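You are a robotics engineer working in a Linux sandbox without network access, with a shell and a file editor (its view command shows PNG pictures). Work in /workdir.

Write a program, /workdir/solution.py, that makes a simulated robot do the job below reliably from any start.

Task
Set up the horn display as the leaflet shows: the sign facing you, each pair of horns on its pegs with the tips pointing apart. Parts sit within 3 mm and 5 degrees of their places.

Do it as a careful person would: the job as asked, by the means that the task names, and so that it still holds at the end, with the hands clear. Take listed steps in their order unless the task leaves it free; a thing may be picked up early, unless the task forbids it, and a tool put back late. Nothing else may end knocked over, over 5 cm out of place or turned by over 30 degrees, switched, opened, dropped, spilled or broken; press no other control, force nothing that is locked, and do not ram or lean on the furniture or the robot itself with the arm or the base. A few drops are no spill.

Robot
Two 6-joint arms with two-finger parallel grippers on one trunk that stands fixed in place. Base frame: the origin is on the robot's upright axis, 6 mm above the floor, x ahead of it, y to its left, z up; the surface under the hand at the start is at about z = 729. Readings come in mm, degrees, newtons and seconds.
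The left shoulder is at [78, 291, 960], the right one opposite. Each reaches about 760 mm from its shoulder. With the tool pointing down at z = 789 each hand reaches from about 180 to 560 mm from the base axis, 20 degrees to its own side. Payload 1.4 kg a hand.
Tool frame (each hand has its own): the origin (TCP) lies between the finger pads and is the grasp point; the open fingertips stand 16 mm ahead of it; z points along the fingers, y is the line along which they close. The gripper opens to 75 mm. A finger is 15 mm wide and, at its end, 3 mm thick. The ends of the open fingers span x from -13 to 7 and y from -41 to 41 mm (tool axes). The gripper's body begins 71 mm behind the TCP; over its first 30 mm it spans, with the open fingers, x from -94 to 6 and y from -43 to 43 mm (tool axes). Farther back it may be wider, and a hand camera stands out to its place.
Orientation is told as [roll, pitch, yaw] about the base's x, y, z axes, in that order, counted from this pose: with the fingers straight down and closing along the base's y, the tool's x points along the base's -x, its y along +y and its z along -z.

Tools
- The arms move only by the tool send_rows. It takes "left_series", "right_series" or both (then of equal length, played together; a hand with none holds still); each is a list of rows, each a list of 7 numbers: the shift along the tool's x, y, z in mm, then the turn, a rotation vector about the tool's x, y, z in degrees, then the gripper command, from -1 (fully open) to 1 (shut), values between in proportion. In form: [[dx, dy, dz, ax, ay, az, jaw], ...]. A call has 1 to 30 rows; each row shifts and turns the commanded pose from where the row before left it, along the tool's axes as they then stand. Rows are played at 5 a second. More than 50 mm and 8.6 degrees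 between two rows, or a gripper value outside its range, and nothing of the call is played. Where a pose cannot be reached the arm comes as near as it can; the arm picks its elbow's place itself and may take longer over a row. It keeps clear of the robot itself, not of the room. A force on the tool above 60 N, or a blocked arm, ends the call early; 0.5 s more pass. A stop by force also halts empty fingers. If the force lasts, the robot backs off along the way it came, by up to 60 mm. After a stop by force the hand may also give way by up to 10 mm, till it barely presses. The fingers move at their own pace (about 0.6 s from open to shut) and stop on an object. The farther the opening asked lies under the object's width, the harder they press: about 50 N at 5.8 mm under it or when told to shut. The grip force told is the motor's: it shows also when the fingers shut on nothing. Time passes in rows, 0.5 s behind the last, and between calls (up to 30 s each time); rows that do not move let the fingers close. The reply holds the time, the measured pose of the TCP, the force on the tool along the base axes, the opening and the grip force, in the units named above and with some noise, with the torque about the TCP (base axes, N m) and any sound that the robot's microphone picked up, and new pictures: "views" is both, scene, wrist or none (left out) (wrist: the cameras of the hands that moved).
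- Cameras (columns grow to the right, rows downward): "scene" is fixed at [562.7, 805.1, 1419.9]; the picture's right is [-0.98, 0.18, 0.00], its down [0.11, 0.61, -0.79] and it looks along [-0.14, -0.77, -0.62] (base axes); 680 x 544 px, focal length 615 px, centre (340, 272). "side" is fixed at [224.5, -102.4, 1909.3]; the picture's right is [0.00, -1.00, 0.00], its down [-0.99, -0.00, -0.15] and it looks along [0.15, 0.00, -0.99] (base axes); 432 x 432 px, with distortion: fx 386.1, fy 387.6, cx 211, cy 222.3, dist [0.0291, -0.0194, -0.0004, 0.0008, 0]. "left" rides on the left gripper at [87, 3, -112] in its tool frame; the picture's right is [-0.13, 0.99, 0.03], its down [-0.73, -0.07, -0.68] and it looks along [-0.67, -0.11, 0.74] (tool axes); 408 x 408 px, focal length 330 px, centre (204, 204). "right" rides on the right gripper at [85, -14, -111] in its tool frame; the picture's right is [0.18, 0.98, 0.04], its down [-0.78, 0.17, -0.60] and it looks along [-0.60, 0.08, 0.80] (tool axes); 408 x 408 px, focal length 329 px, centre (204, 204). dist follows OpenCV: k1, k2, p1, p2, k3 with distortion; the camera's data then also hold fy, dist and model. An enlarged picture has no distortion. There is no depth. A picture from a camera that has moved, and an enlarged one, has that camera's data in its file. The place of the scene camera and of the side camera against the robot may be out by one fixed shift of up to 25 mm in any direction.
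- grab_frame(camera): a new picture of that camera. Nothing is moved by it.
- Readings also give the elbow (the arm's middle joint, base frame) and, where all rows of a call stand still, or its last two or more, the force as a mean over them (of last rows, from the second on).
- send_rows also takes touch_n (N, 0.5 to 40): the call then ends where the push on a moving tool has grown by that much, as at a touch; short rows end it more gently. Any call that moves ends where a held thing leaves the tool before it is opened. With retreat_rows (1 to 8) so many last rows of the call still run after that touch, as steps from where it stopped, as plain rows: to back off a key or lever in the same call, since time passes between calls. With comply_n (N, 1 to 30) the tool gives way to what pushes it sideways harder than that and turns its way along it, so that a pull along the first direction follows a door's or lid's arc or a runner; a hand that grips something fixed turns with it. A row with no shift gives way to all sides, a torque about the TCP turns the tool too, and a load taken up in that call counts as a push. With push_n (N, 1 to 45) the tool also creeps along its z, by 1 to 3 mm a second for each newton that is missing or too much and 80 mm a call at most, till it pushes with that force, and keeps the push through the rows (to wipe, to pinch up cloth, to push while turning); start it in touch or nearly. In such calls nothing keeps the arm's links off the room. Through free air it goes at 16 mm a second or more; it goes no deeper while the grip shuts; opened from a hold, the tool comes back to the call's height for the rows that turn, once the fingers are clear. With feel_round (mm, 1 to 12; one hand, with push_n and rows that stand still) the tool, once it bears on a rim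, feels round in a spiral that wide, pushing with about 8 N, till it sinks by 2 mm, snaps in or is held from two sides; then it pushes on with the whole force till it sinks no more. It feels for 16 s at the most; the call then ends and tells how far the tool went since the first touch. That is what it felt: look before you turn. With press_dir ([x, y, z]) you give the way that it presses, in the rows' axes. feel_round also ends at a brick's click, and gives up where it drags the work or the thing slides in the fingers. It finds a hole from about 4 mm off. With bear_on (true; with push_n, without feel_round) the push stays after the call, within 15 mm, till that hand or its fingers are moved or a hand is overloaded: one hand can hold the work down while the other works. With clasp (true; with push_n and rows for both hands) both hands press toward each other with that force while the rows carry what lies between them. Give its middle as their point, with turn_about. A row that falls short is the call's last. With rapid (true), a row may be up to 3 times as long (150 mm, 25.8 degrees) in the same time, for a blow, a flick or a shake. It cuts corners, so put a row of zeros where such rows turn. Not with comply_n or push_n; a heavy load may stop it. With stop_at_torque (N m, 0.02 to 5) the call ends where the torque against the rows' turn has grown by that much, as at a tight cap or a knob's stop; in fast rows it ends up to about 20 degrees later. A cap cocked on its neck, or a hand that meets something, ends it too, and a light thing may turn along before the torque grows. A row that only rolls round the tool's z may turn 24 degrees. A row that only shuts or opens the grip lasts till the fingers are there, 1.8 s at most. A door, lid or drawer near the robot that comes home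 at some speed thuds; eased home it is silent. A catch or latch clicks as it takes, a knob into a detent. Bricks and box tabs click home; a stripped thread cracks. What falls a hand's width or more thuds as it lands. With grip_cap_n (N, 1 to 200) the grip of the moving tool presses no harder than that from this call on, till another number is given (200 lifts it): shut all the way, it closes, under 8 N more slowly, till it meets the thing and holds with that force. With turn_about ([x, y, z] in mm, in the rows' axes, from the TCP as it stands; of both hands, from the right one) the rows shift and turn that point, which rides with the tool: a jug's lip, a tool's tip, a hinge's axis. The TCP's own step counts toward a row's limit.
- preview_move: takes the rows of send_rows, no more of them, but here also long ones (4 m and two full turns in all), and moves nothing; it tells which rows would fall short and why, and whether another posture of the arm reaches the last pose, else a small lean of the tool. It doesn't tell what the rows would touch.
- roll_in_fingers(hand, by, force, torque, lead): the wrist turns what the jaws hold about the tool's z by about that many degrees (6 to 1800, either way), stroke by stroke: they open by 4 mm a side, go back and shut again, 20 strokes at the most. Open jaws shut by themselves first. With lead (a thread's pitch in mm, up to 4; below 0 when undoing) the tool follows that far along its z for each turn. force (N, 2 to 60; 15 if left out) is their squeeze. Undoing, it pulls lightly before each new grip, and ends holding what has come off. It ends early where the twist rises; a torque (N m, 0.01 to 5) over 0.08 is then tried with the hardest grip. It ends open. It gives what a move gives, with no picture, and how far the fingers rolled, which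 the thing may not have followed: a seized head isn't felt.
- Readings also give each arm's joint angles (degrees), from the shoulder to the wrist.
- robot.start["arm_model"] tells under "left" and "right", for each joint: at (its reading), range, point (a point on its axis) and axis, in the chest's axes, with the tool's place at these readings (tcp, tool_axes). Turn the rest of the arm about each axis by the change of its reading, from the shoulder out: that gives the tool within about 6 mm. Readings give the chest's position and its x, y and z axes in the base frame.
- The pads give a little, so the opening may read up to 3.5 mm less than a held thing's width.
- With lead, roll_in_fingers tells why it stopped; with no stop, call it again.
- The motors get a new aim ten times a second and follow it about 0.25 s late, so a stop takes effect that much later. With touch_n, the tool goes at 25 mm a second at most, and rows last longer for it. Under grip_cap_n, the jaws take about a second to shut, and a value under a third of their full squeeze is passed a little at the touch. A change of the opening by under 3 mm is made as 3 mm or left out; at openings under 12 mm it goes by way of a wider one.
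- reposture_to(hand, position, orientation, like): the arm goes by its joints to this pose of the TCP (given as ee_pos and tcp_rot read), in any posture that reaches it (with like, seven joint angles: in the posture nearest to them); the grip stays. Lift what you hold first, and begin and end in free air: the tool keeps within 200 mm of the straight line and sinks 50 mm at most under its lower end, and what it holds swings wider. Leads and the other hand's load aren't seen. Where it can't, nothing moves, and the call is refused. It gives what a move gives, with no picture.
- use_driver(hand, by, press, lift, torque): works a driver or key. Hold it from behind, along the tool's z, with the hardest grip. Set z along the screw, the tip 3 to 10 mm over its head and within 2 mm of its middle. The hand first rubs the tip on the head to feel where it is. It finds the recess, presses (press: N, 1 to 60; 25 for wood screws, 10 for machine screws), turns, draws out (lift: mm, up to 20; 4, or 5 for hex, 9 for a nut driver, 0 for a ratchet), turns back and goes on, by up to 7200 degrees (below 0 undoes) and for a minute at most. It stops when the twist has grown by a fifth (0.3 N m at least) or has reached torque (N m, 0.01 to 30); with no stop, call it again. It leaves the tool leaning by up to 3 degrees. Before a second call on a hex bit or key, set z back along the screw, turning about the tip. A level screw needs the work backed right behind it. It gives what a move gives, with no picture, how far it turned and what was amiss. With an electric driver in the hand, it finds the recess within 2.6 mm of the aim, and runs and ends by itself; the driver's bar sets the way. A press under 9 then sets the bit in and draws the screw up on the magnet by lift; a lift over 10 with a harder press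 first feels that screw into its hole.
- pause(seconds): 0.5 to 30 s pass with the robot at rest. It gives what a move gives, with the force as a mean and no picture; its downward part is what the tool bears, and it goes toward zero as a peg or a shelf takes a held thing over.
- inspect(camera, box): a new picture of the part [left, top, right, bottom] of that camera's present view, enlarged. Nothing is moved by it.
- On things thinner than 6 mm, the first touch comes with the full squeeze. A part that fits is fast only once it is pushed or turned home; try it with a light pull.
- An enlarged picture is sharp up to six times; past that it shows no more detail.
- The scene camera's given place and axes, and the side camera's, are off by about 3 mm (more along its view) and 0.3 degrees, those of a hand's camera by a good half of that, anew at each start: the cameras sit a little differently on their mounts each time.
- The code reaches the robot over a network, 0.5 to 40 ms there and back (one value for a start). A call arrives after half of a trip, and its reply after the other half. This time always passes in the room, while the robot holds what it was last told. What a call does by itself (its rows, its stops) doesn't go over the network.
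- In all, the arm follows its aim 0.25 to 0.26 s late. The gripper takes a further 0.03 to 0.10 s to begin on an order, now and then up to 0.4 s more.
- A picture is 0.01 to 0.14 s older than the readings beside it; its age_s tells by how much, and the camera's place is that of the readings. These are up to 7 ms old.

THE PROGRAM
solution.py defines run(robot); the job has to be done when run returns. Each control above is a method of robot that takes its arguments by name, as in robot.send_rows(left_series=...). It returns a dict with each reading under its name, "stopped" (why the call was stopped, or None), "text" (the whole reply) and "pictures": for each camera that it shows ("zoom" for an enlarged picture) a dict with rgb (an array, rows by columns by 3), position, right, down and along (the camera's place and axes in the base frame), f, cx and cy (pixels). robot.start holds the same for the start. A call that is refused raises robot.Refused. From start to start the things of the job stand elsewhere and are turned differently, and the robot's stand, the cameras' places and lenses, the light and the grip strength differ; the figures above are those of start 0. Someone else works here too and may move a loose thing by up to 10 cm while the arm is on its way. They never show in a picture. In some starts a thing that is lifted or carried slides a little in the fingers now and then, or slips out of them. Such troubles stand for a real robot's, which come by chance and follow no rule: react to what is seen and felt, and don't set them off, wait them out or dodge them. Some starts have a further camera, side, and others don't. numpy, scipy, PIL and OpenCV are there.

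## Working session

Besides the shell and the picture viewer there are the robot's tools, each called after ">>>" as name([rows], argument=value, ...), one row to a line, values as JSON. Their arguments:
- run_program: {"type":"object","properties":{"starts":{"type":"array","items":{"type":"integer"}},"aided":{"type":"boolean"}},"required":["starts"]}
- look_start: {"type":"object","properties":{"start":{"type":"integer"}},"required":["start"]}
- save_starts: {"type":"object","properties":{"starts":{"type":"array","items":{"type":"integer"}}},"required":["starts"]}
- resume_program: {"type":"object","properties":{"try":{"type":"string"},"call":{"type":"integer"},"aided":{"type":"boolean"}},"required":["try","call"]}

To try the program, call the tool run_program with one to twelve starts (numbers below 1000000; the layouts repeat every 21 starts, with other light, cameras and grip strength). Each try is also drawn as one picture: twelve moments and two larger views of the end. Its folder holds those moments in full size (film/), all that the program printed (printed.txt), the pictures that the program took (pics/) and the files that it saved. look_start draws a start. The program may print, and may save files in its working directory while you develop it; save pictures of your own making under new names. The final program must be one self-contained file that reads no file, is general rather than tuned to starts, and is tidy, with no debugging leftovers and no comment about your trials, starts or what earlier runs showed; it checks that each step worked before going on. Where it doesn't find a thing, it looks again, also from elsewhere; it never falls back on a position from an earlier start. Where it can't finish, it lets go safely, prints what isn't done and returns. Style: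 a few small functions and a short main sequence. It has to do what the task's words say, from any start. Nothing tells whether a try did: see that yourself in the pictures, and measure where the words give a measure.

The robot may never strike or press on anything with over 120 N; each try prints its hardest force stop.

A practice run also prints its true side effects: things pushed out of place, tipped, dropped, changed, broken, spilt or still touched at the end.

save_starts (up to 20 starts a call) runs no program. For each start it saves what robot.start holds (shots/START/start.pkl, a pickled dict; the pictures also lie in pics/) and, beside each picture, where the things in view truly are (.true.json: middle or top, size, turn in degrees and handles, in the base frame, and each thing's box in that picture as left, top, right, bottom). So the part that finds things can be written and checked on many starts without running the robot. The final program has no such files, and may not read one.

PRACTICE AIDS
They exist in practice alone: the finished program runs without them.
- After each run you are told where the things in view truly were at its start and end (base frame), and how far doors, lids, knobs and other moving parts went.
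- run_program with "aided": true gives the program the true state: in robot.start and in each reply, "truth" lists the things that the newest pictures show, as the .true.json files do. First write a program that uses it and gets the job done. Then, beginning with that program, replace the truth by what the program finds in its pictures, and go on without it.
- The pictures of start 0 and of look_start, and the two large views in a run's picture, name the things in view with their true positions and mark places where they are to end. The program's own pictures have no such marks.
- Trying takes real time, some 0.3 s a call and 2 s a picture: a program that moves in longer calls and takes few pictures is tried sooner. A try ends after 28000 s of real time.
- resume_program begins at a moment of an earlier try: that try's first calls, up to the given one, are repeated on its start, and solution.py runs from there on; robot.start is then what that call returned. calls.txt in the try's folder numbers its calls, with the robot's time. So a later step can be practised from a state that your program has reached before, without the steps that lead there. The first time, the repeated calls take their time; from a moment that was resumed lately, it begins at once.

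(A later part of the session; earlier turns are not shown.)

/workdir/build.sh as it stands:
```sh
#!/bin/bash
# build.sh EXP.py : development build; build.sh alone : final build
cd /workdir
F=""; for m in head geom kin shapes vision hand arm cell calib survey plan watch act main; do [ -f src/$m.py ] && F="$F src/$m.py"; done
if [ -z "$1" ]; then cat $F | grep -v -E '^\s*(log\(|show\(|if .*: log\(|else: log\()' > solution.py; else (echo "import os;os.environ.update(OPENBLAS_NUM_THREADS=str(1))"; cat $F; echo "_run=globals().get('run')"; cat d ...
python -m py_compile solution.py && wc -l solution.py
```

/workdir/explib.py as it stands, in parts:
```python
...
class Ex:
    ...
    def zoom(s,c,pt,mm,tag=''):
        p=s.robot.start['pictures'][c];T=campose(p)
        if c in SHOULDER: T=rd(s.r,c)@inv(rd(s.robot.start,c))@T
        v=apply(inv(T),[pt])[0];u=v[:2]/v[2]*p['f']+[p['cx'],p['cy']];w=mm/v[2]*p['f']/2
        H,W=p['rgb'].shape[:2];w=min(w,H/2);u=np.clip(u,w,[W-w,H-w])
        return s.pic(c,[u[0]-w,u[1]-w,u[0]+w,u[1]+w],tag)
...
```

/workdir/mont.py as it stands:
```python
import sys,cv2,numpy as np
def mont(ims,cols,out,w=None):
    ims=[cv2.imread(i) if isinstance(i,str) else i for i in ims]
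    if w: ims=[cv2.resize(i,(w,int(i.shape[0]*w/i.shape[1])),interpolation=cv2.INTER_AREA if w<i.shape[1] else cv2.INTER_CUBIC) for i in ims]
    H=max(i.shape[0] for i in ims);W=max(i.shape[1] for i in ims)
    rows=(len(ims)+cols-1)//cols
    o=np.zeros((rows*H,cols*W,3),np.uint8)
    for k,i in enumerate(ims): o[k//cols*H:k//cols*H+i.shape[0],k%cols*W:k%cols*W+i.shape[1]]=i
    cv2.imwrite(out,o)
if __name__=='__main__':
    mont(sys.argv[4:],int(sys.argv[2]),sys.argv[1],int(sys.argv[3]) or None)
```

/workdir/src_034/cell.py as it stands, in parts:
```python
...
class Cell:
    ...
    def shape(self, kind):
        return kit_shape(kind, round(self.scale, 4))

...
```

View /workdir/tmp/m.png

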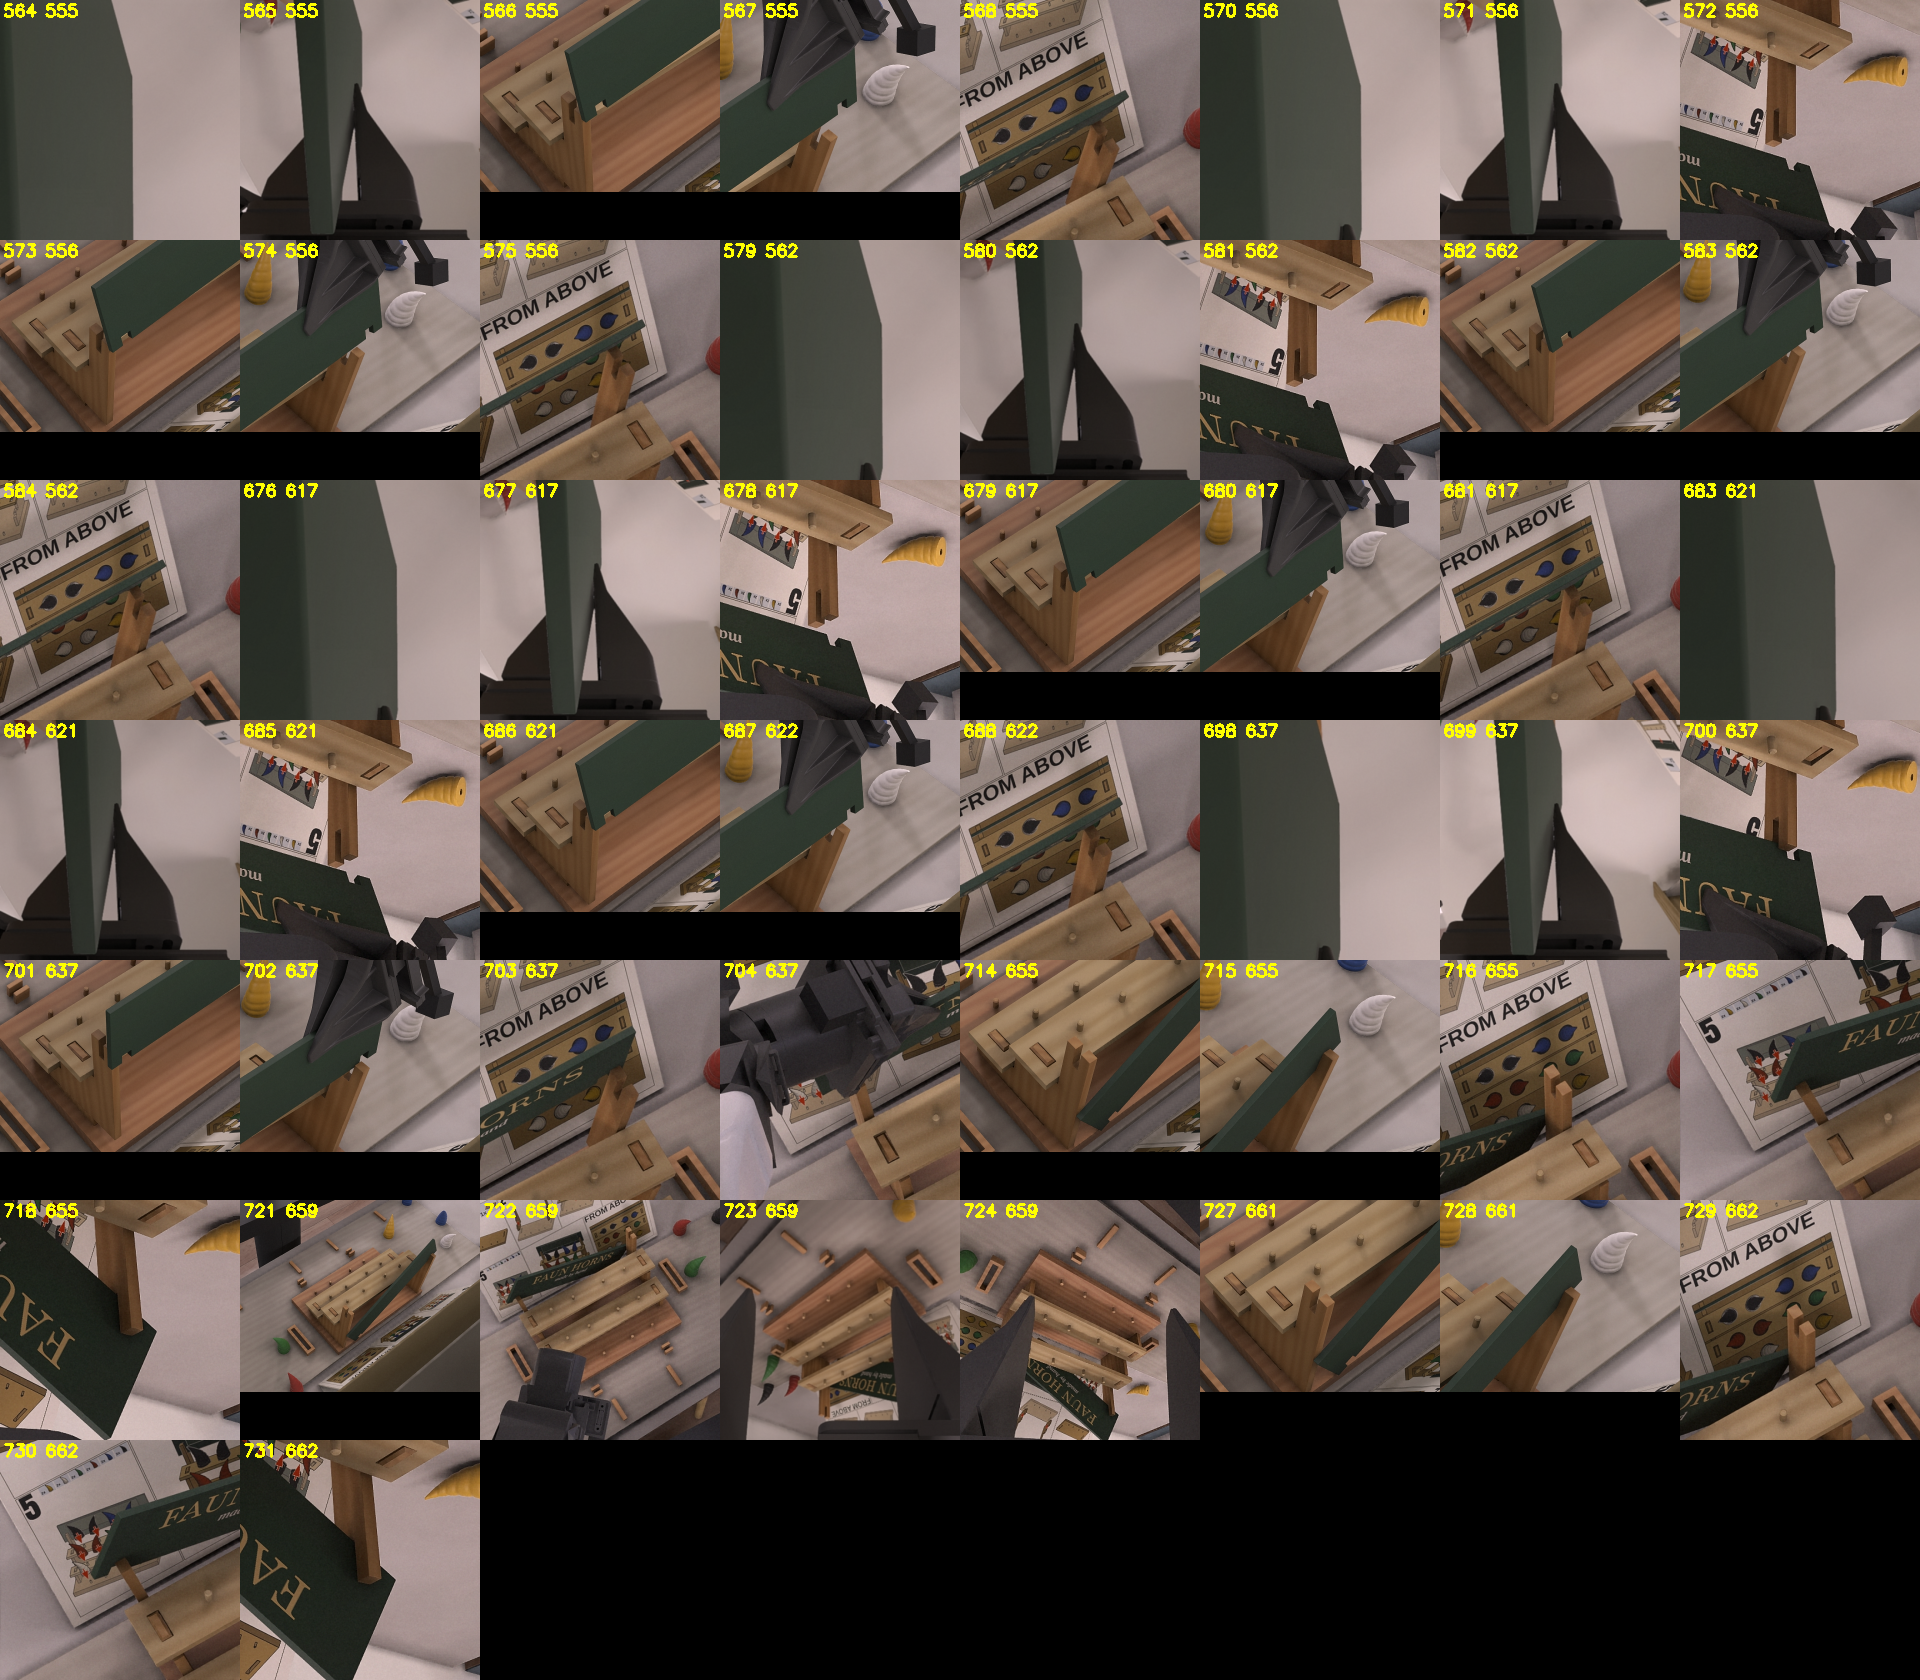

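```bash
cd /workdir && cat exp11.py devwrap.py; cat dm.py lg.sh snap.py rr.py | head -120
```

```text
_survey,_fill,_Cell=survey,fill,Cell
DEV={}
def Cell(robot):
    global cell
    if robot.start.get('time_s',1)>0.5:
        globals()['Cell']=_Cell;cell,d=load_state(robot,open('/workdir/resume.txt').read().split()[0]);DEV['colours']=d['colours'];REC.n=d['n'] if type(REC).__name__!='Replay' else 0
    else: cell=_Cell(robot)
    return cell
def survey(cell):
    if 'colours' not in DEV: DEV['colours']=_survey(cell)
    return DEV['colours']
def fill(cell,P):
    if occupant(cell,P): return
    cell.robot.pause(seconds=0.5);dump_state(cell,'state%d.pkl'%REC.n,colours=DEV['colours']);log('#####',P.name,REC.last['time_s'])
    DEV['k']=DEV.get('k',0)+1
    if DEV['k']>COUNT or _os.path.exists('/workdir/STOP') and type(REC).__name__!='Replay': raise Trouble('dev stop')
    _fill(cell,P)
def main(robot):
    _run(robot)
    if 'colours' in DEV and robot.truth: judge(robot,DEV['colours'])
COUNT=60

# ---- development wrapper: records every call so that the try can be replayed offline
import pickle as _pk, time as _tm, traceback as _tb, os as _os
cv2.setNumThreads(1)
np.set_printoptions(precision=1,suppress=True,linewidth=200)
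_lf=None
def log(*a):
    global _lf
    if _lf is None: _lf=open('log.txt','w')
    print('[%d]'%REC.n,*[round(float(x),2) if isinstance(x,(float,np.floating)) else x for x in a],file=_lf,flush=True)
class Rec:
    def __init__(s,robot):
        s.robot=robot;s.start=robot.start;s.Refused=robot.Refused;s.n=0;s.f=open('rec.pkl','wb');_pk.dump(robot.start,s.f);s.last=robot.start;s.truth=robot.start.get('truth')
    def __getattr__(s,name):
        def call(**k):
            try: r=getattr(s.robot,name)(**k)
            except s.Refused as e:
                _pk.dump((name,k,str(e)),s.f);s.f.flush();log('REFUSED',e);raise
            s.n+=1
            d=dict(r);d['pictures']={c:{**p,'rgb':cv2.imencode('.png',p['rgb'],[16,1])[1]} for c,p in r.get('pictures',{}).items()}
            _pk.dump((name,k,d),s.f);s.f.flush()
            if 'time_s' in r: s.last=r
            if r.get('truth'): s.truth=r['truth']
            return r
        return call
def run(robot):
    global REC
    REC=robot if type(robot).__name__=='Replay' else Rec(robot);t=_tm.time()
    try: main(REC)
    except Exception:
        if type(robot).__name__=='Replay': raise
        log(_tb.format_exc());print(_tb.format_exc()[-400:])
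    import resource
    print('calls',REC.n,'real %.0f cpu %.0f MB %.0f'%(_tm.time()-t,_tm.process_time(),resource.getrusage(0).ru_maxrss/1e3))

def dump_state(cell,name,**extra):
    import sys,types
    def fr(f): return dict(T=f.T,kind=f.kind,colour=f.colour,parent=f.parent is not None,blocks=f.shape.blocks,edges=f.shape.edges)
    _pk.dump(dict(n=REC.n,scale=cell.scale,things=[fr(t) for t in cell.things],fixtures=[fr(t) for t in cell.fixtures],unknown=[fr(t) for t in cell.unknown],mounted=[cell.things.index(t) for t in cell.mounted],
       cameras=cell.cameras,bare=cell.bare_spots,arms=[(a.flaws,a.mount,a.told_mount) for a in cell.arms],pics={k:{**p,'rgb':p['rgb']*0} for k,p in cell.robot.start['pictures'].items()},**extra),open(name,'wb'))
def load_state(robot,path):
    d=_pk.load(open(path,'rb'));robot.start=dict(robot.start,pictures=d['pics'])
    if 'left_ee_pos' not in robot.start: robot.start=dict(robot.pause(seconds=0.5),pictures=d['pics'])
    cell=Cell(robot);cell.scale=d['scale'];cell.cameras=d['cameras'];cell.bare_spots=d['bare']
    def fr(f):
        t=Frame(f['T'],cell.shape(f['kind']) if f['kind'] in('base',*KIT) else Shape(f['blocks'],f['edges']),cell.base if f['parent'] else None,f['kind']);t.colour=f['colour'];return t
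    cell.things=[fr(f) for f in d['things']];cell.base=cell.things[0];cell.fixtures=[fr(f) for f in d['fixtures']];cell.mat=cell.fixtures[-1];cell.unknown=[fr(f) for f in d['unknown']];cell.mounted=[cell.things[i] for i in d['mounted']]
    for a,(a.flaws,a.mount,a.told_mount) in zip(cell.arms,d['arms']): a.sense(a.sensed);a.rest_toward(cell.base.middle)
    return cell,d
def ft(a): return 'F%s g%.1f/%.0f lag%s'%(REC.last[a.hand+'_ft_force'],a.opening,REC.last[a.hand+'_grasp_force'],(a.sensed[:3,3]-a.aim[:3,3]))
def _draw(v,things,scene):
    im=np.ascontiguousarray((255*(v.rgb[...,::-1]/255)**.7).astype('u1'))
    for t in things:
        W=t.world;P=apply(W,t.shape.outline(apply(inv(W),v.eye))[:,:3]);P=P[v.sees(P,scene if t in scene else [t,*scene],t)]
        for u in v.project(P): cv2.circle(im,tuple(np.round(u*16).astype(int)),18,(255,255,0) if t is things[0] else (0,255,0),-1,cv2.LINE_AA,4)
    return cv2.resize(im,(im.shape[1]*408//im.shape[0],408),interpolation=cv2.INTER_AREA)
def show(views,things,cell):
    if not views: return
    ims=[_draw(v,things,cell.things) for v in views];ims=[np.pad(i,((0,0),(0,max(0,408-i.shape[1])),(0,0)))[:,(max(i.shape[1],408)-408)//2:][:,:408] for i in ims]
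    k=3 if len(ims)!=4 else 4;ims+=[ims[0]*0]*(-len(ims)%k if len(ims)>k else 0)
    d='/workdir/tmp/dbg' if type(REC).__name__=='Replay' else 'dbg';_os.makedirs(d,exist_ok=True)
    cv2.imwrite(d+'/%04d.jpg'%REC.n,np.vstack([np.hstack(ims[i:i+k]) for i in range(0,len(ims),k)]))
def judge(robot,colours):
    """aided runs only: true errors of the mounted parts"""
    T={}
    for c in robot.start['pictures']:
        for t in robot.grab_frame(camera=c).get('truth') or []: T[t['name'],tuple(t['centre'])]=t
    T=list(T.values());sd=sorted([t for t in T if 'side' in t['name']],key=lambda t:-t['centre'][1])
    if len(sd)<2: return
    _pk.dump(T,open('end.pkl','wb'))
    a,b=(np.array(t['centre']) for t in sd);s=norm(a-b)/2/SLOT_Y;h=np.degrees(np.arctan2(*(a-b)[1::-1]))-90
    B=pose((a+b)/2,rot(Z*h))@pose(-s*np.array([SLOT_X,0,64.8]));o=[]
    class C: base=Frame(B);scale=s
    for P in places(C,colours):
        P=P._replace(poses=B@P.poses);c=apply(P.poses[0],s*np.array({'side':Z*64.8,'shelf':Z*0.9,'sign':Z*36,'horn':[3.9,0,32.6]}[P.kind]))
        L=[t for t in T if P.kind in t['name'] and P.colour in t['name']]
        if not L: o.append('?');continue
        t=min(L,key=lambda t:norm(t['centre']-c));y=wrap(t['yaw']+90-heading(P.poses[0]));y=wrap(2*y)/2 if P.kind=='shelf' else y
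        o.append('%.0f/%.0f'%(norm(t['centre']-c),y)+('t%d'%t['tilt'])*(t['tilt']>0))
    print('TRUE',*o)
# dm.py DIR n n n.. : pack debug pictures into tmp/m.png
import cv2,numpy as np,sys,os
d=sys.argv[1];d='tmp/dbg' if d=='-' else f'runs/{d}/dbg'
if os.path.exists('tmp/m.png'): os.remove('tmp/m.png')
tiles=[]
for n in sys.argv[2:]:
    im=cv2.imread(d+'/%04d.jpg'%int(n))
    for y in range(0,im.shape[0],408):
        for x in range(0,im.shape[1],408):
            t=im[y:y+408,x:x+408].copy()
            if t.mean()>3: cv2.putText(t,n,(3,16),0,.55,(0,0,255),2);tiles.append(t)
k=3 if len(tiles)<10 and len(tiles) not in(4,7,8) else 4;k=min(k,len(tiles));tiles+=[tiles[0]*0]*(-len(tiles)%k)
im=np.vstack([np.hstack(tiles[i:i+k]) for i in range(0,len(tiles),k)])
if k==4: im=cv2.resize(im,None,fx=.8,fy=.8,interpolation=cv2.INTER_AREA)
cv2.imwrite('tmp/m.png',im)
# lg.sh RUN FROM TO [exclude-regex]
awk -v a=$2 -v b=$3 '{n=substr($1,2)+0} n>=a&&n<=b' runs/$1/log.txt | grep -v -E "${4:-NOTHING}" | sed -E 's/\.0\b//g; s/\. /  /g; s/\.\]/]/g; s/, /,/g; s/\[ +/[/g; s/ +/ /g; s/\b0\././g' | cut -c1-150
# snap.py RUN N : replays a try up to call N and stores the cell in tmp/snap_RUN_N.pkl ; snap(RUN,N) loads it with today's code
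from looks import *
def snap(run,n):
    it=calls(run);last=next(it);tr=last.get('truth')
    class Rb: start=last
    for i,(name,k,r) in enumerate(it,1):
        if i>n: break
        if 'left_ee_pos' in r: last=r
        tr=r.get('truth') or tr
    cell,d=load_state(Rb,f'/workdir/tmp/snap_{run}_{n}.pkl');cell.mishaps=d['mishaps']
    for a in cell.arms: a.read(last)
    return cell,d,tr
if __name__=='__main__' and sys.argv[1:]:
    run,n=sys.argv[1],int(sys.argv[2])
    G=replay(run,n,patch='show=lambda *a:0\n'+'def dump2'+open('/workdir/devwrap.py').read().split('def dump_state')[1].split('def load_state')[0],quiet=True)
    c=G['cell'];G['dump2'](c,f'/workdir/tmp/snap_{run}_{n}.pkl',colours=G['DEV']['colours'],mishaps=c.mishaps);print('ok',G['REC'].n)
# rr.py RUN FROM TO [name]: readings and truth per call
from dev import *
np.set_printoptions(precision=1,suppress=True,linewidth=160)
run,a,b=sys.argv[1],int(sys.argv[2]),int(sys.argv[3]);it=calls(run);next(it)
n0=int(open(f'runs/{run}/log.txt').read().split(']')[0][1:])-1 if os.environ.get('RES') else 0
for n,(name,k,r) in enumerate(it,n0+1):
    if n>b: break
    if n<a or name!='send_rows': continue
    h='left' if 'left_series' in k else 'right';p=np.array(r[h+'_ee_pos'])
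    L=[t for t in r.get('truth') or [] if len(sys.argv)>4 and sys.argv[4] in t['name']];t=L and min(L,key=lambda t:norm(t['centre']-p))
    print(n,h[0],'t%.1f'%r['time_s'],len(k[h+'_series']),p,'g',r[h+'_grip_width'],r[h+'_grasp_force'],np.array(r[h+'_ft_force']),(np.array(t['centre'])-p,t['yaw'],t['tilt']) if t else '',(r['stopped'] or '')[:60])
```

```bash
cd /workdir && cat > tmp/a.py <<'E'
import glob,json,os,cv2,numpy as np
from mont import mont
d='runs/035_start205'
calls=[l.split() for l in open(d+'/calls.txt')]
ins=[(int(c[0]),float(c[1])) for c in calls if c[3]=='inspect']
fs=sorted(glob.glob(d+'/pics/*zoom.json'),key=lambda f:int(os.path.basename(f).split('_')[0]))
ims=[]
for (n,t),f in zip(ins,fs):
    if 699<=n<=704:
        im=cv2.imread(f[:-5]+'.png'); im=cv2.resize(im,(500,int(500*im.shape[0]/im.shape[1])),interpolation=cv2.INTER_AREA); cv2.putText(im,f'{n} {t:.0f}',(3,16),0,.55,(0,255,255),2); ims.append(im)
mont(ims,3,'tmp/m.png')
E
python - < tmp/a.py
```

```text
(no output)
```

View /workdir/tmp/m.png

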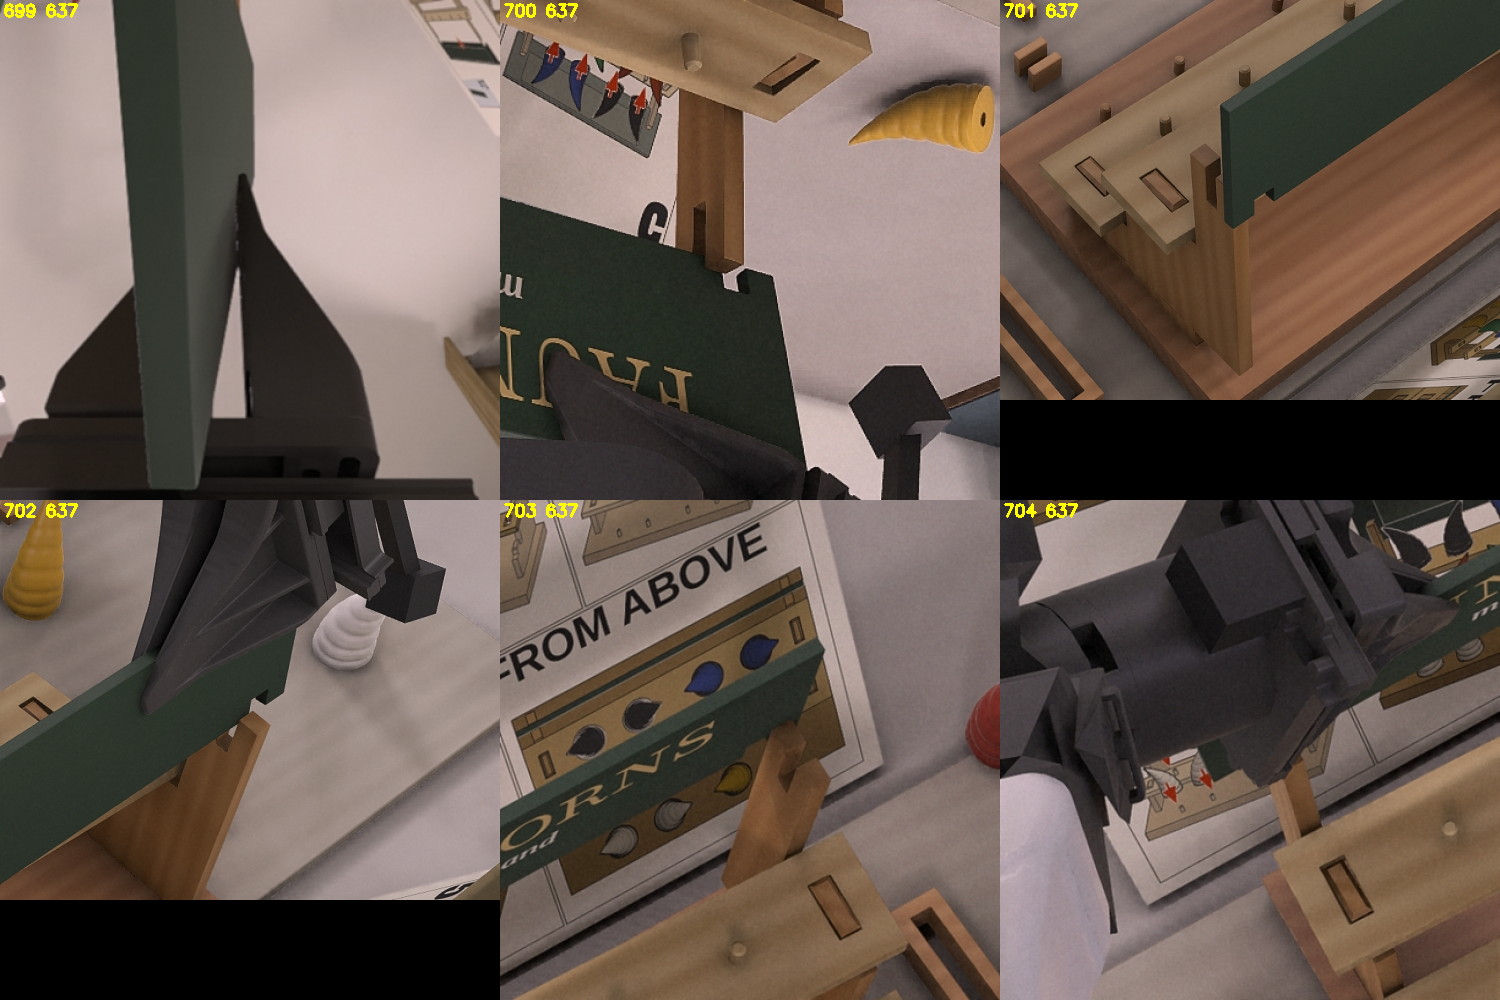

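```bash
cd /workdir && echo 'COUNT=5' > exp15.py && bash build.sh exp11.py exp15.py
```

```text
2718 solution.py
```

>>> run_program(starts=[205], aided=true)

```text
start 205: the program ran to its end; ended at 693 s after 666 calls; force stops 0; side effects: none; picture: runs/036_start205/film.png
truly, at the start (base frame, mm): stepped side middle [452.0, 164.0, 817.0], turned 101.0 degrees; peg shelf middle [262.0, 139.0, 754.0], turned 95.0 degrees; stepped side middle [484.0, -204.0, 817.0], turned 95.0 degrees; peg shelf middle [290.0, -192.0, 754.0], turned 95.0 degrees; stall sign middle [333.0, -21.0, 773.0], turned 95.0 degrees; black stall horn middle [517.0, 427.0, 758.0], turned -158.0 degrees; black stall horn middle [567.0, -380.0, 769.0], turned 136.0 degrees; blue stall horn middle [246.0, 352.0, 769.0], turned 104.0 degrees; blue stall horn middle [375.0, 379.0, 769.0], turned -156.0 degrees; red stall horn middle [580.0, -280.0, 769.0], turned 109.0 degrees; red stall horn middle [409.0, -378.0, 769.0], turned 60.0 degrees; green stall horn middle [477.0, -254.0, 769.0], turned 163.0 degrees; green stall horn middle [300.0, -412.0, 769.0], turned 31.0 degrees; white stall horn middle [388.0, -416.0, 769.0], turned 23.0 degrees; white stall horn middle [451.0, 326.0, 769.0], turned -106.0 degrees; gold stall horn middle [615.0, 344.0, 737.0], turned 70.0 degrees
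truly, at the end (base frame, mm): stepped side middle [474.0, 120.0, 822.0], turned -85.0 degrees; peg shelf middle [497.0, -7.0, 845.0], turned 95.0 degrees; stepped side middle [496.0, -137.0, 822.0], turned -85.0 degrees; peg shelf middle [443.0, -12.0, 801.0], turned 95.0 degrees; stall sign middle [539.0, -5.0, 906.0], turned -85.0 degrees; black stall horn middle [517.0, 427.0, 758.0], turned -158.0 degrees; black stall horn middle [567.0, -380.0, 769.0], turned 136.0 degrees; blue stall horn middle [246.0, 352.0, 769.0], turned 104.0 degrees; blue stall horn middle [375.0, 379.0, 769.0], turned -156.0 degrees; red stall horn middle [580.0, -280.0, 769.0], turned 109.0 degrees; red stall horn middle [409.0, -378.0, 769.0], turned 60.0 degrees; green stall horn middle [477.0, -254.0, 769.0], turned 163.0 degrees; green stall horn middle [300.0, -412.0, 769.0], turned 31.0 degrees; white stall horn middle [388.0, -416.0, 769.0], turned 23.0 degrees; white stall horn middle [451.0, 326.0, 769.0], turned -106.0 degrees; gold stall horn middle [615.0, 344.0, 737.0], turned 70.0 degrees
Giving up: dev stop.
Not done: left black horn, right blue horn, right black horn, left blue horn, left red horn, right green horn, right red horn, left green horn, left white horn, right gold horn, right white horn, left gold horn.
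TRUE 0/0 0/0 0/0 1/0 1/0 366/-163 505/19 421/17 449/-161 391/104 167/-22 336/-76 223/158 263/-111 503/-115t111 319/69 454/65t111
calls 666 real 1026 cpu 169 MB 231
```

```bash
cd /workdir && ls -la tmp/solution_034.py solution.py && ls runs/036_start205 && grep -n -E '#####|==|TROUBLE' runs/036_start205/log.txt | cut -c1-170
```

```text
-rw-r--r-- 1 agent agent 139432 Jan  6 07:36 solution.py
-rw-r--r-- 1 agent agent 130831 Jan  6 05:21 tmp/solution_034.py
calls.txt
dbg
end.pkl
film
film.png
log.txt
pics
printed.txt
rec.pkl
solution.py
state118.pkl
state202.pkl
state290.pkl
state370.pkl
state451.pkl
state661.pkl
19:[118] ##### left side 212.1
20:[118] == hand over 4.72 left side  [56.5 -0.  88.6] [-8.7  0.  -5. ] [0. 0. 0.]
43:[168] == mount 0.45 right side  [-2.6  0.1 65.1] [ 6.6 -0.  -7.5] [0. 0. 0.]
64:[202] ##### right side 301.3
65:[202] == hand over 5.13 right side  [ 55.   -0.  113.5] [-5.   0.  -8.7] [0. 0. 0.]
89:[254] == mount 1.36 left side  [-43.  -0.  20.] [ 7.4  0.  -6.7] [0. 0. 0.]
110:[290] ##### lower shelf 392.6
111:[290] == mount 1.32 right shelf  [ -0.  -19.1   6.1] [ 0.   4.2 -9.1] [0. 0. 0.]
145:[370] ##### upper shelf 455.9
146:[370] == mount 1.64 left shelf  [-0.  21.1  4.9] [ 0.  -6.4 -7.7] [0. 0. 0.]
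179:[451] ##### sign 512.0
180:[451] == hand over 5.6 right sign  [ -0.  -60.7  68.2] [ 0.  -1.  -9.9] [0. 0. 0.]
205:[526] == mount 0.79 left sign  [ 0.3 75.  58.6] [-0.  -9.2 -4. ] [ 0. -2.  0.]
239:[599] == nudge 1.04 left sign  [ -7.7 158.9  28.9] [ 9.7 -0.7 -2.5] [0. 0. 0.]
252:[630] == nudge 1.03 left sign  [ -7.7 158.9  28.9] [ 9.7 -0.7 -2.5] [0. 0. 0.]
265:[661] ##### left black horn 691.8
```

```bash
cd /workdir && cp tmp/solution_034.py solution.py; bash lg.sh 036_start205 451 661; cat held.py | head -50; cat src/vision.py | sed -n '60,175p'
```

```text
[451] ##### sign 512
[451] == hand over 5.6 right sign [-0 -60.7 68.2] [0 -1 -9.9] [0 0 0]
[460] meas sign [1.66] [[.85,368]] seat [0 -0 -0 0 -0 -0] piv [1 -1 1]
[461] ease [-.5 2 -10.5] push [.8 .2 -.4] [.9,1.1,.2]
[462] ease [-.9 4 -21 ] push [.8 .8 -1.3] [.4,-.4,.5]
[463] ease [-1.4 6 -31.5] push [.1 1.3 -.8] [.1,-.7,.2]
[469] meas sign [1.65] [[.85,322]] seat [0 -0 -.1 -0 -0 -0 ] piv [.9 -1 .1]
[470] ease [-.8 1 -10.6] push [-0 .4 -.5] [-.3,-.2,-.1]
[471] ease [-1.6 2 -21.2] push [-.5 .2 -1.1] [-.9,.3,.9]
[471] settle 0 .79 F[-.9,.3,.9] g29.7/0 lag[-.1 -.6 .6]
[473] grip 5.4 5.86 [-.2 .2 1.1 0 -.1 -.2] F[.3,-.6,-.3] g5.4/57 lag[.3 -.5 .6]
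[474] ease [0 0 11.5] push [.5 .7 -3.4] [1,1.2,-.7]
[475] ease [0 0 23] push [.5 .1 -4.7] [.8,.8,-2.3]
[476] ease [0 -0 34.5] push [.4 .4 -3.8] [-.1,1.6,-1]
[477] ease [0 -0 46] push [.1 .3 -3.6] [-.5,-.1,-1.4]
[483] meas sign [1.69] [[.88,220]] seat [-0 .2 .1 .1 -0 -.1] piv [0 0 -.1]
[493] meas sign [1.27,1.58] [[.85,355]] seat [1 .2 1 .1 -2.2 -.4] piv [-.2 -.3 -.2]
[503] meas sign [1.72] [[.89,277]] seat [0 -.1 0 -.1 -0 -0 ] piv [-.9 2.1 -.1]
[504] ease [9.8 -10 -5.2] push [1.2 .4 1 ] [-.3,-1.2,.5]
[505] ease [19.7 -20.1 -10.4] push [-.2 .9 .8] [.1,.7,0]
[512] meas sign [1.71] [[.89,253]] seat [0 -0 0 -0 0 -0] piv [-1.3 -.7 -1 ]
[513] ease [8 -6.7 -5.1] push [.5 0 -.1] [-.2,.6,0]
[514] ease [15.9 -13.4 -10.3] push [.9 -.3 .5] [-1.5,1.7,.4]
[515] settle 1 .93 F[.5,-.3,.7] g30/0 lag[-.6 1.2 -.7]
[517] grip 5.4 5.86 [-.8 .1 1.1 -.1 -.3 0 ] F[-.4,-.8,0] g5.4/52 lag[.1 .9 -1 ]
[526] meas sign [1.66] [[.87,323]] seat [-.1 -.3 -.8 -.1 .1 0 ] piv [.6 -.3 -.3]
[526] == mount .79 left sign [.3 75 58.6] [-0 -9.2 -4 ] [0 -2 0]
[534] meas sign [1.71] [[.89,248]] seat [0 -.1 -.2 .1 0 .1] piv [.2 -.1 -0 ]
[535] sight 2 22 False
[541] meas sign [1.56,1.56,1.51] [[.88,295],[.74,204],[.76,311]] seat [-.2 .1 .2 -0 .1 -.1] piv [.1 -.7 .9]
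[541] off [13.7 3.1 38.2 1 .7 .8]
[542] ease [2.5 -1.8 -4.9] push [.3 -.3 .5] [-.5,-.1,.1]
[548] meas sign [1.57,1.55,1.5] [[.89,294],[.75,185],[.75,315]] seat [-.1 -0 0 -0 0 0 ] piv [.1 -.1 .1]
[548] off [14.1 -.3 34.6 0 0 -.1]
[550] settle 2 .62 F[-.4,-.3,.2] g5.4/51 lag[-1.4 2.2 -5.5]
[551] set in [3 .1 33.8 3.5 .2 33.6] push [.5 .3 2.7]
[552] drawn 3 [-1.4 -1.3 34.7 .7 -1.2 32.9] push [2.8 -1 3.3]
[553] drawn 6 [-2.9 -.6 33.5 -1.3 -.5 32.5] push [3.6 -.6 3.2]
[561] meas sign [1.42,1.38,1.34] [[.84,297],[.68,247],[.73,315]] seat [.2 -0 .1 -.2 .1 0 ] piv [-.6 2.2 .2]
[561] off [10.7 .9 28.7 -1.5 13.2 -.1]
[561] PLUNGED 0 [-1.9 .8 33.7 .1 .9 27.5] rim 32.82 push [1.8 -1.6 7 ] drift [.2 -.4] F[-2.1,-.2,.6] g5.4/51 lag[.4 .7 1.5]
[563] ease [-6.3 -1.6 -1.6] push [.9 .6 -0 ] [.7,0,-1.2]
[564] ease [-12.6 -3.2 -3.2] push [-.2 .4 1.4] [.9,.1,.3]
[570] meas sign [1.54,1.53,1.48] [[.89,294],[.74,184],[.73,309]] seat [-.5 -0 .2 .1 0 -.1] piv [2 .4 -1.1]
[570] off [14.9 .9 33.5 .6 .8 .3]
[573] settle 3 .88 F[2,-.8,-.3] g5.4/52 lag[-2.4 3.1 -4.8]
[574] set in [1.3 .5 31.7 1.5 .5 32.4] push [-.1 -0 1.2]
[575] drawn 3 [.6 -1.2 31.6 .7 -1.2 32 ] push [3.4 -1.3 1.7]
[576] drawn 6 [-.8 -.7 32.9 -1 -.7 33.3] push [4.8 -.7 3 ]
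[584] meas sign [1.41,1.45,1.39] [[.85,285],[.72,250],[.72,307]] seat [.1 -.1 .1 -.3 .2 .1] piv [-1.1 -2 1.4]
[584] off [10.9 -1.4 26.2 -0 13.2 0 ]
[584] PLUNGED 1 [.5 -1.3 28.4 .4 -1.3 28.3] rim 32.82 push [3.1 -.5 4.7] drift [.3 -.4] F[-1.9,-.1,1.1] g5.4/51 lag[.7 2.6 -.1]
[586] ease [8.4 .8 .5] push [-.2 .7 -3.3] [-2.5,.2,-.3]
[586] righted [.9 5.5 24.5 .3 -.3 .1] F[-2.5,.2,-.3] g5.4/51 lag[-1.6 2.8 -3.5]
[587] ease [0 0 -5.6] push [-.2 -.4 .3] [.2,-.2,-.9]
[588] ease [0 0 -11.2] push [-0 .1 1.3] [-.5,-.4,.1]
[589] ease [0 0 -16.8] push [.1 -.6 2.2] [-.6,.5,-.2]
[589] SHORT sign 2.35
[599] meas sign [1.41,1.33] [[.77,259],[.77,260],[.77,297]] seat [.1 -2.1 .2 -0 -0 -.1] piv [-1 0 .3]
[599] AUDIT .74 [.1 4.9 9.7 -0 -0 -.1]
[599] == nudge 1.04 left sign [-7.7 158.9 28.9] [9.7 -.7 -2.5] [0 0 0]
[607] meas sign [1.69] [[.88,294]] seat [-0 0 -.1 -0 0 -0 ] piv [-1.8 -1.7 -0 ]
[608] ease [11.6 .8 -1.3] push [1.4 .3 2.1] [-.4,.8,.3]
[609] ease [23.3 1.5 -2.6] push [1.9 .9 3.2] [-.9,.1,.4]
[610] ease [34.9 2.3 -3.8] push [1.7 .8 2.3] [-2,0,.2]
[616] meas sign [1.65] [[.85,288]] seat [-0 0 -.1 -0 0 -0 ] piv [.8 .4 -.2]
[617] ease [9.9 -.3 -4.2] push [.2 0 -.8] [-1,-.4,1.1]
[618] ease [19.9 -.7 -8.5] push [-.4 -.7 -1.2] [-.7,-.2,.5]
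[619] settle 1 .4 F[0,.1,-1.4] g23.8/0 lag[-2.7 1.2 -1.1]
[619] nudge 4.97 22.97 F[0,.1,-1.4] g23.8/0 lag[-2.7 1.2 -1.1]
[620] nudged [-.4 -21.4 -5.8] F[-.2,.3,-.2] g23.8/0 lag[-3.1 2.7 0 ]
[630] meas sign [1.05,1.31] [[.74,259],[.78,260],[.71,291]] seat [-.1 1.2 9.5 0 0 -.1] piv [-.8 .3 .5]
[630] AUDIT .71 [-.1 1.2 9.5 0 0 -.1]
[630] == nudge 1.03 left sign [-7.7 158.9 28.9] [9.7 -.7 -2.5] [0 0 0]
[638] meas sign [1.69] [[.88,289]] seat [-0 0 -.1 -0 0 -0 ] piv [-1.9 -1.1 .3]
[639] ease [11.6 .4 -2.4] push [-.3 .8 -.9] [-1.4,-.7,.2]
[640] ease [23.2 .9 -4.8] push [.1 .3 -1.6] [-.4,.6,.5]
[641] ease [34.9 1.3 -7.2] push [.3 1 -1.2] [.3,-.5,-.8]
[647] meas sign [1.66] [[.86,287]] seat [-0 0 -0 -0 0 -0] piv [1 .7 -.3]
[648] ease [10.5 -.5 -2 ] push [.5 -0 .8] [.3,-.2,-.9]
[649] ease [21.1 -1 -4.1] push [.7 -.1 1.2] [-.9,1,1.1]
[649] settle 0 .85 F[-.9,1,1.1] g24/0 lag[-3.4 1.8 .3]
[649] nudge 1.18 21.18 F[-.9,1,1.1] g24/0 lag[-3.4 1.8 .3]
[650] nudged [-.2 -19.6 -6.9] F[-.2,.8,1] g24/0 lag[-3.7 3.3 -0 ]
[660] meas sign [1.46,1.38] [[.79,268],[.82,263],[.73,320]] seat [.2 -.9 -.1 -0 0 -.1] piv [-.9 .4 .5]
[660] AUDIT .76 [.2 -.9 -.1 -0 0 -.1]
[661] ##### left black horn 691.8
# extract (posture, true centre) of held parts from aided runs -> tmp/held.pkl
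from dev import *
out={}
for d in sorted(glob.glob('runs/02[1-9]_start*')+glob.glob('runs/03*_start*')):
    run=d.split('/')[1]
    if not os.path.exists(d+'/rec.pkl') or not glob.glob(d+'/state*.pkl'): continue
    st=pickle.load(open(glob.glob(d+'/state*.pkl')[0],'rb'))
    iv={'left':[[]],'right':[[]]}
    it=calls(run);next(it)
    for n,(name,k,r) in enumerate(it,1):
        if name!='send_rows' or isinstance(r,str) or not r.get('truth'): continue
        for h in iv:
            if h+'_series' not in k: continue
            if k[h+'_series'][-1][6]>0.99 and r[h+'_grip_width']>3:
                S=pose(r[h+'_ee_pos'],Rotation.from_euler('xyz',r[h+'_tcp_rot'],degrees=True).as_matrix()@DOWN)
                iv[h][-1].append((n,joints_of(h,r),S,[(t['name'],t['centre']) for t in r['truth']],r[h+'_ft_force']))
            elif iv[h][-1]: iv[h].append([])
    for i,h in enumerate(iv):
        G=[]
        for g in iv[h]:
            if len(g)<6: continue
            best=None
            for nm in {t[0] for e in g for t in e[3]}:
                rows=[]
                for n,q,S,ts,F in g:
                    c=[np.array(t[1]) for t in ts if t[0]==nm]
                    if not c: continue
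                    c=min(c,key=lambda c:norm(c-S[:3,3]));T=S@inv(frames(h,q)[-1])@true_frames(h,q,st['arms'][i][0])[-1]
                    rows.append(np.r_[n,q,c,apply(inv(T),c),(S@inv(frames(h,q)[-1])@np.r_[c,1])[:3]-c,norm(np.array(F))])
                rows=np.array(rows);ok=(norm(rows[:,10:13]-np.median(rows[:,10:13],0))<12)&(norm(rows[:,10:13])<170)
                if best is None or ok.sum()>len(best[1]): best=(nm,rows[ok])
            if len(best[1])>5 and np.ptp(best[1][:,7:10],axis=0).max()>40: G.append(best)
        out[run,h]=(st['arms'][i][0],G)
    print(run,[(len(out[run,h][1]),sum(len(g[1]) for g in out[run,h][1])) for h in iv],flush=True)
pickle.dump(out,open('tmp/held.pkl','wb'))
        return seen

    def sample(self, pixels, image=None):
        flat = np.clip(pixels, -9, 9999).astype(np.float32).reshape(-1, 2)
        grid = np.resize(flat, (len(flat) // 1000 + 1, 1000, 2))
        image = self.rgb if image is None else image
        out = cv2.remap(image, grid, None, cv2.INTER_LINEAR, borderMode=cv2.BORDER_REPLICATE)
        return out.reshape((-1,) + image.shape[2:])[:len(flat)].reshape(pixels.shape[:-1] + image.shape[2:])


def edge_peaks(view, pixels, normals, per_mm, reach, keep=5):
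    """Offsets and strengths (0 to 1) of the clearest edges along each normal."""
    stride = max(1.0, reach / 40)
    offsets = np.arange(-int(reach / stride) - 3, int(reach / stride) + 4) * stride
    along = normals[:, ::-1] * [1, -1] * np.clip(0.6 * per_mm, 1, 2)[:, None]
    taps = pixels[:, None] + offsets[:, None] * normals[:, None]
    slope = slopes(sum(view.sample(taps + along[:, None] * d).astype(np.float32) for d in range(-2, 3)) / 5)
    before, mid, after = slope[:, 1:-3], slope[:, 2:-2], slope[:, 3:-1]
    peak = np.where((mid > before) & (mid >= after), mid, 0)
    place = offsets[2:-2] + stride * 0.5 * (after - before) / np.maximum(2 * mid - before - after, 1e-6)
    peak[peak < 0.4 * ndimage.maximum_filter1d(peak, 7, axis=1)] = 0
    best = np.argsort(-peak, 1)[:, :keep]
    peak = np.take_along_axis(peak, best, 1) ** 2
    noise = max(0.006, 3 * view.grain) ** 2
    return np.where(peak > 0, np.take_along_axis(place, best, 1), 0), peak / (peak + noise)


def edge_terms(view, thing, scene, free, wide, slack):
    """For the thing's visible edge points: how they shift with the free frames, edges nearby, and their weights."""
    W, C = thing.world, view.camera.world
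    eye = apply(inv(W), view.eye)
    local = thing.shape.outline(eye)
    plain = np.pad(thing.shape.plainness(eye), (0, len(local) - len(thing.shape.edges)), constant_values=1)
    points = apply(W, local[:, :3])
    seen = view.sees(points, scene if thing in scene else [thing, *scene], thing)
    seen &= norm(np.cross(unit(points - view.eye), local[:, 3:] @ W[:3, :3].T)) > 0.2
    if not seen.any():
        return None
    points = points[seen]
    pixels = view.project(points)
    normals = unit(view.project(points + 0.1 * local[seen, 3:] @ W[:3, :3].T) - pixels)[:, ::-1] * [1, -1]
    per_mm = view.f / ((points - view.eye) @ C[:3, 2])
    pull = np.column_stack([normals, -(normals * (pixels - view.centre)).sum(1) / view.f])
    pull = per_mm[:, None] * pull @ C[:3, :3].T
    columns = []
    for frame, sigma in free.items():
        F = frame.world
        force = pull @ F[:3, :3] * (thing.rides_on(frame) - view.camera.rides_on(frame))
        columns.append(np.hstack([force, np.radians(np.cross(apply(inv(F), points), force))]) * sigma)
    J = np.hstack(columns)
    reach = min(5 + wide * np.percentile(norm(J), 90), 120)
    noise = np.hypot(0.5, max(thing.shape.rough, slack) * per_mm)
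    return (J, *edge_peaks(view, pixels, normals, per_mm, reach), noise), plain[seen] / (plain[seen].sum() + 25)


def best_guess(J, peaks, strengths, noise, guesses, moved, widths):
    """Draw each guess to the nearest edges; returns the best, how firm it is, and how well each point then fits."""
    J, peaks, strengths, noise = (a.astype(np.float32) for a in (J, peaks.T, strengths.T, noise))
    for width in widths:
        spread = 1.5 * noise + np.float32(width) * norm(J)
        miss = (peaks[:, None] - guesses.astype(np.float32) @ J.T) / spread
        match = strengths[:, None] * np.exp(-0.5 * np.minimum(miss * miss, 30))
        total = match.sum(0) + 1e-9
        weight = total / (total + 0.3) / spread ** 2 / 2
        aim = (match * peaks[:, None]).sum(0) / total
        firmness = J.T * weight[:, None] @ J
        guesses = np.linalg.solve(firmness + np.eye(J.shape[1]), ((weight * aim) @ J - moved)[..., None])[..., 0]
    met = match.max(0)
    best = np.argmax(met.sum(1) - ((guesses + moved) ** 2).sum(1))
    return guesses[best], firmness[best], met[best]


def wide_guess(terms, tries, random):
    """The best of many scattered guesses."""
    guesses = random.normal(size=(tries, terms[0].shape[1])) * (np.arange(tries) > 0)[:, None]
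    return best_guess(*terms, guesses, 0, (0.5, 0.3, 0.2, 0.1, 0.05, 0.02, 0))


def guess_in_turn(groups, tries, random):
    """Match one thing in one picture after the other, each within the room that the earlier ones leave."""
    size = groups[0][0].shape[1]
    mean, room = np.zeros(size), np.eye(size)
    for J, peaks, *others in sorted(groups, key=lambda group: -len(group[0]) * random.uniform(1, 3)):
        guess, firmness, met = wide_guess((J @ room, peaks - (J @ mean)[:, None], *others), tries, random)
        if met.sum() > 0.35 * len(met) + 3:
            gains, ways = np.linalg.eigh(firmness)
            mean, room = mean + room @ guess, room @ ways / np.sqrt(1 + abs(gains) / 20)
    return mean


def fit(views, things, free, scene=(), tries=24, slack=0.0):
    """Move the free frames, each within about its six sigmas, till the things' edges meet the pictures'.

    Returns for each thing the share of its edges that were met, with every view counting, and how many points showed.
    """
    start, random = {frame: frame.T for frame in free}, np.random.default_rng(0)
    moved = np.zeros(6 * len(free))
    for wide, widths in ((2.5, (0.04, 0.02, 0)), (0.3, (0.04, 0.02, 0.01, 0)), (0, (0, 0, 0))):
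        found = [(i, *seen) for view in views for i, thing in enumerate(things)
                 if (seen := edge_terms(view, thing, scene, free, wide, slack))]
        if not found:
            return np.zeros((len(things), 2))
        owners, groups, weights = zip(*found)
        terms, guesses = [np.concatenate(column) for column in zip(*groups)], [0 * moved]
        if wide > 1:
            guesses = [wide_guess(terms, tries, random)[0]]
            guesses += [guess_in_turn(groups, tries, random) for _ in range(3 * (len(free) > 1 < tries))]
        guess, _, met = best_guess(*terms, np.array(guesses), moved, widths)
        moved += guess
        for (frame, sigma), change in zip(free.items(), moved.reshape(-1, 6)):
            frame.T = start[frame] @ step(change * sigma)
    owners, weights = np.repeat(owners, list(map(len, weights))), np.concatenate(weights)
    hits, total, count = (np.bincount(owners, values, len(things)) for values in (met * weights, weights, None))
    return np.column_stack([hits / np.maximum(total, 1e-9), count])
```

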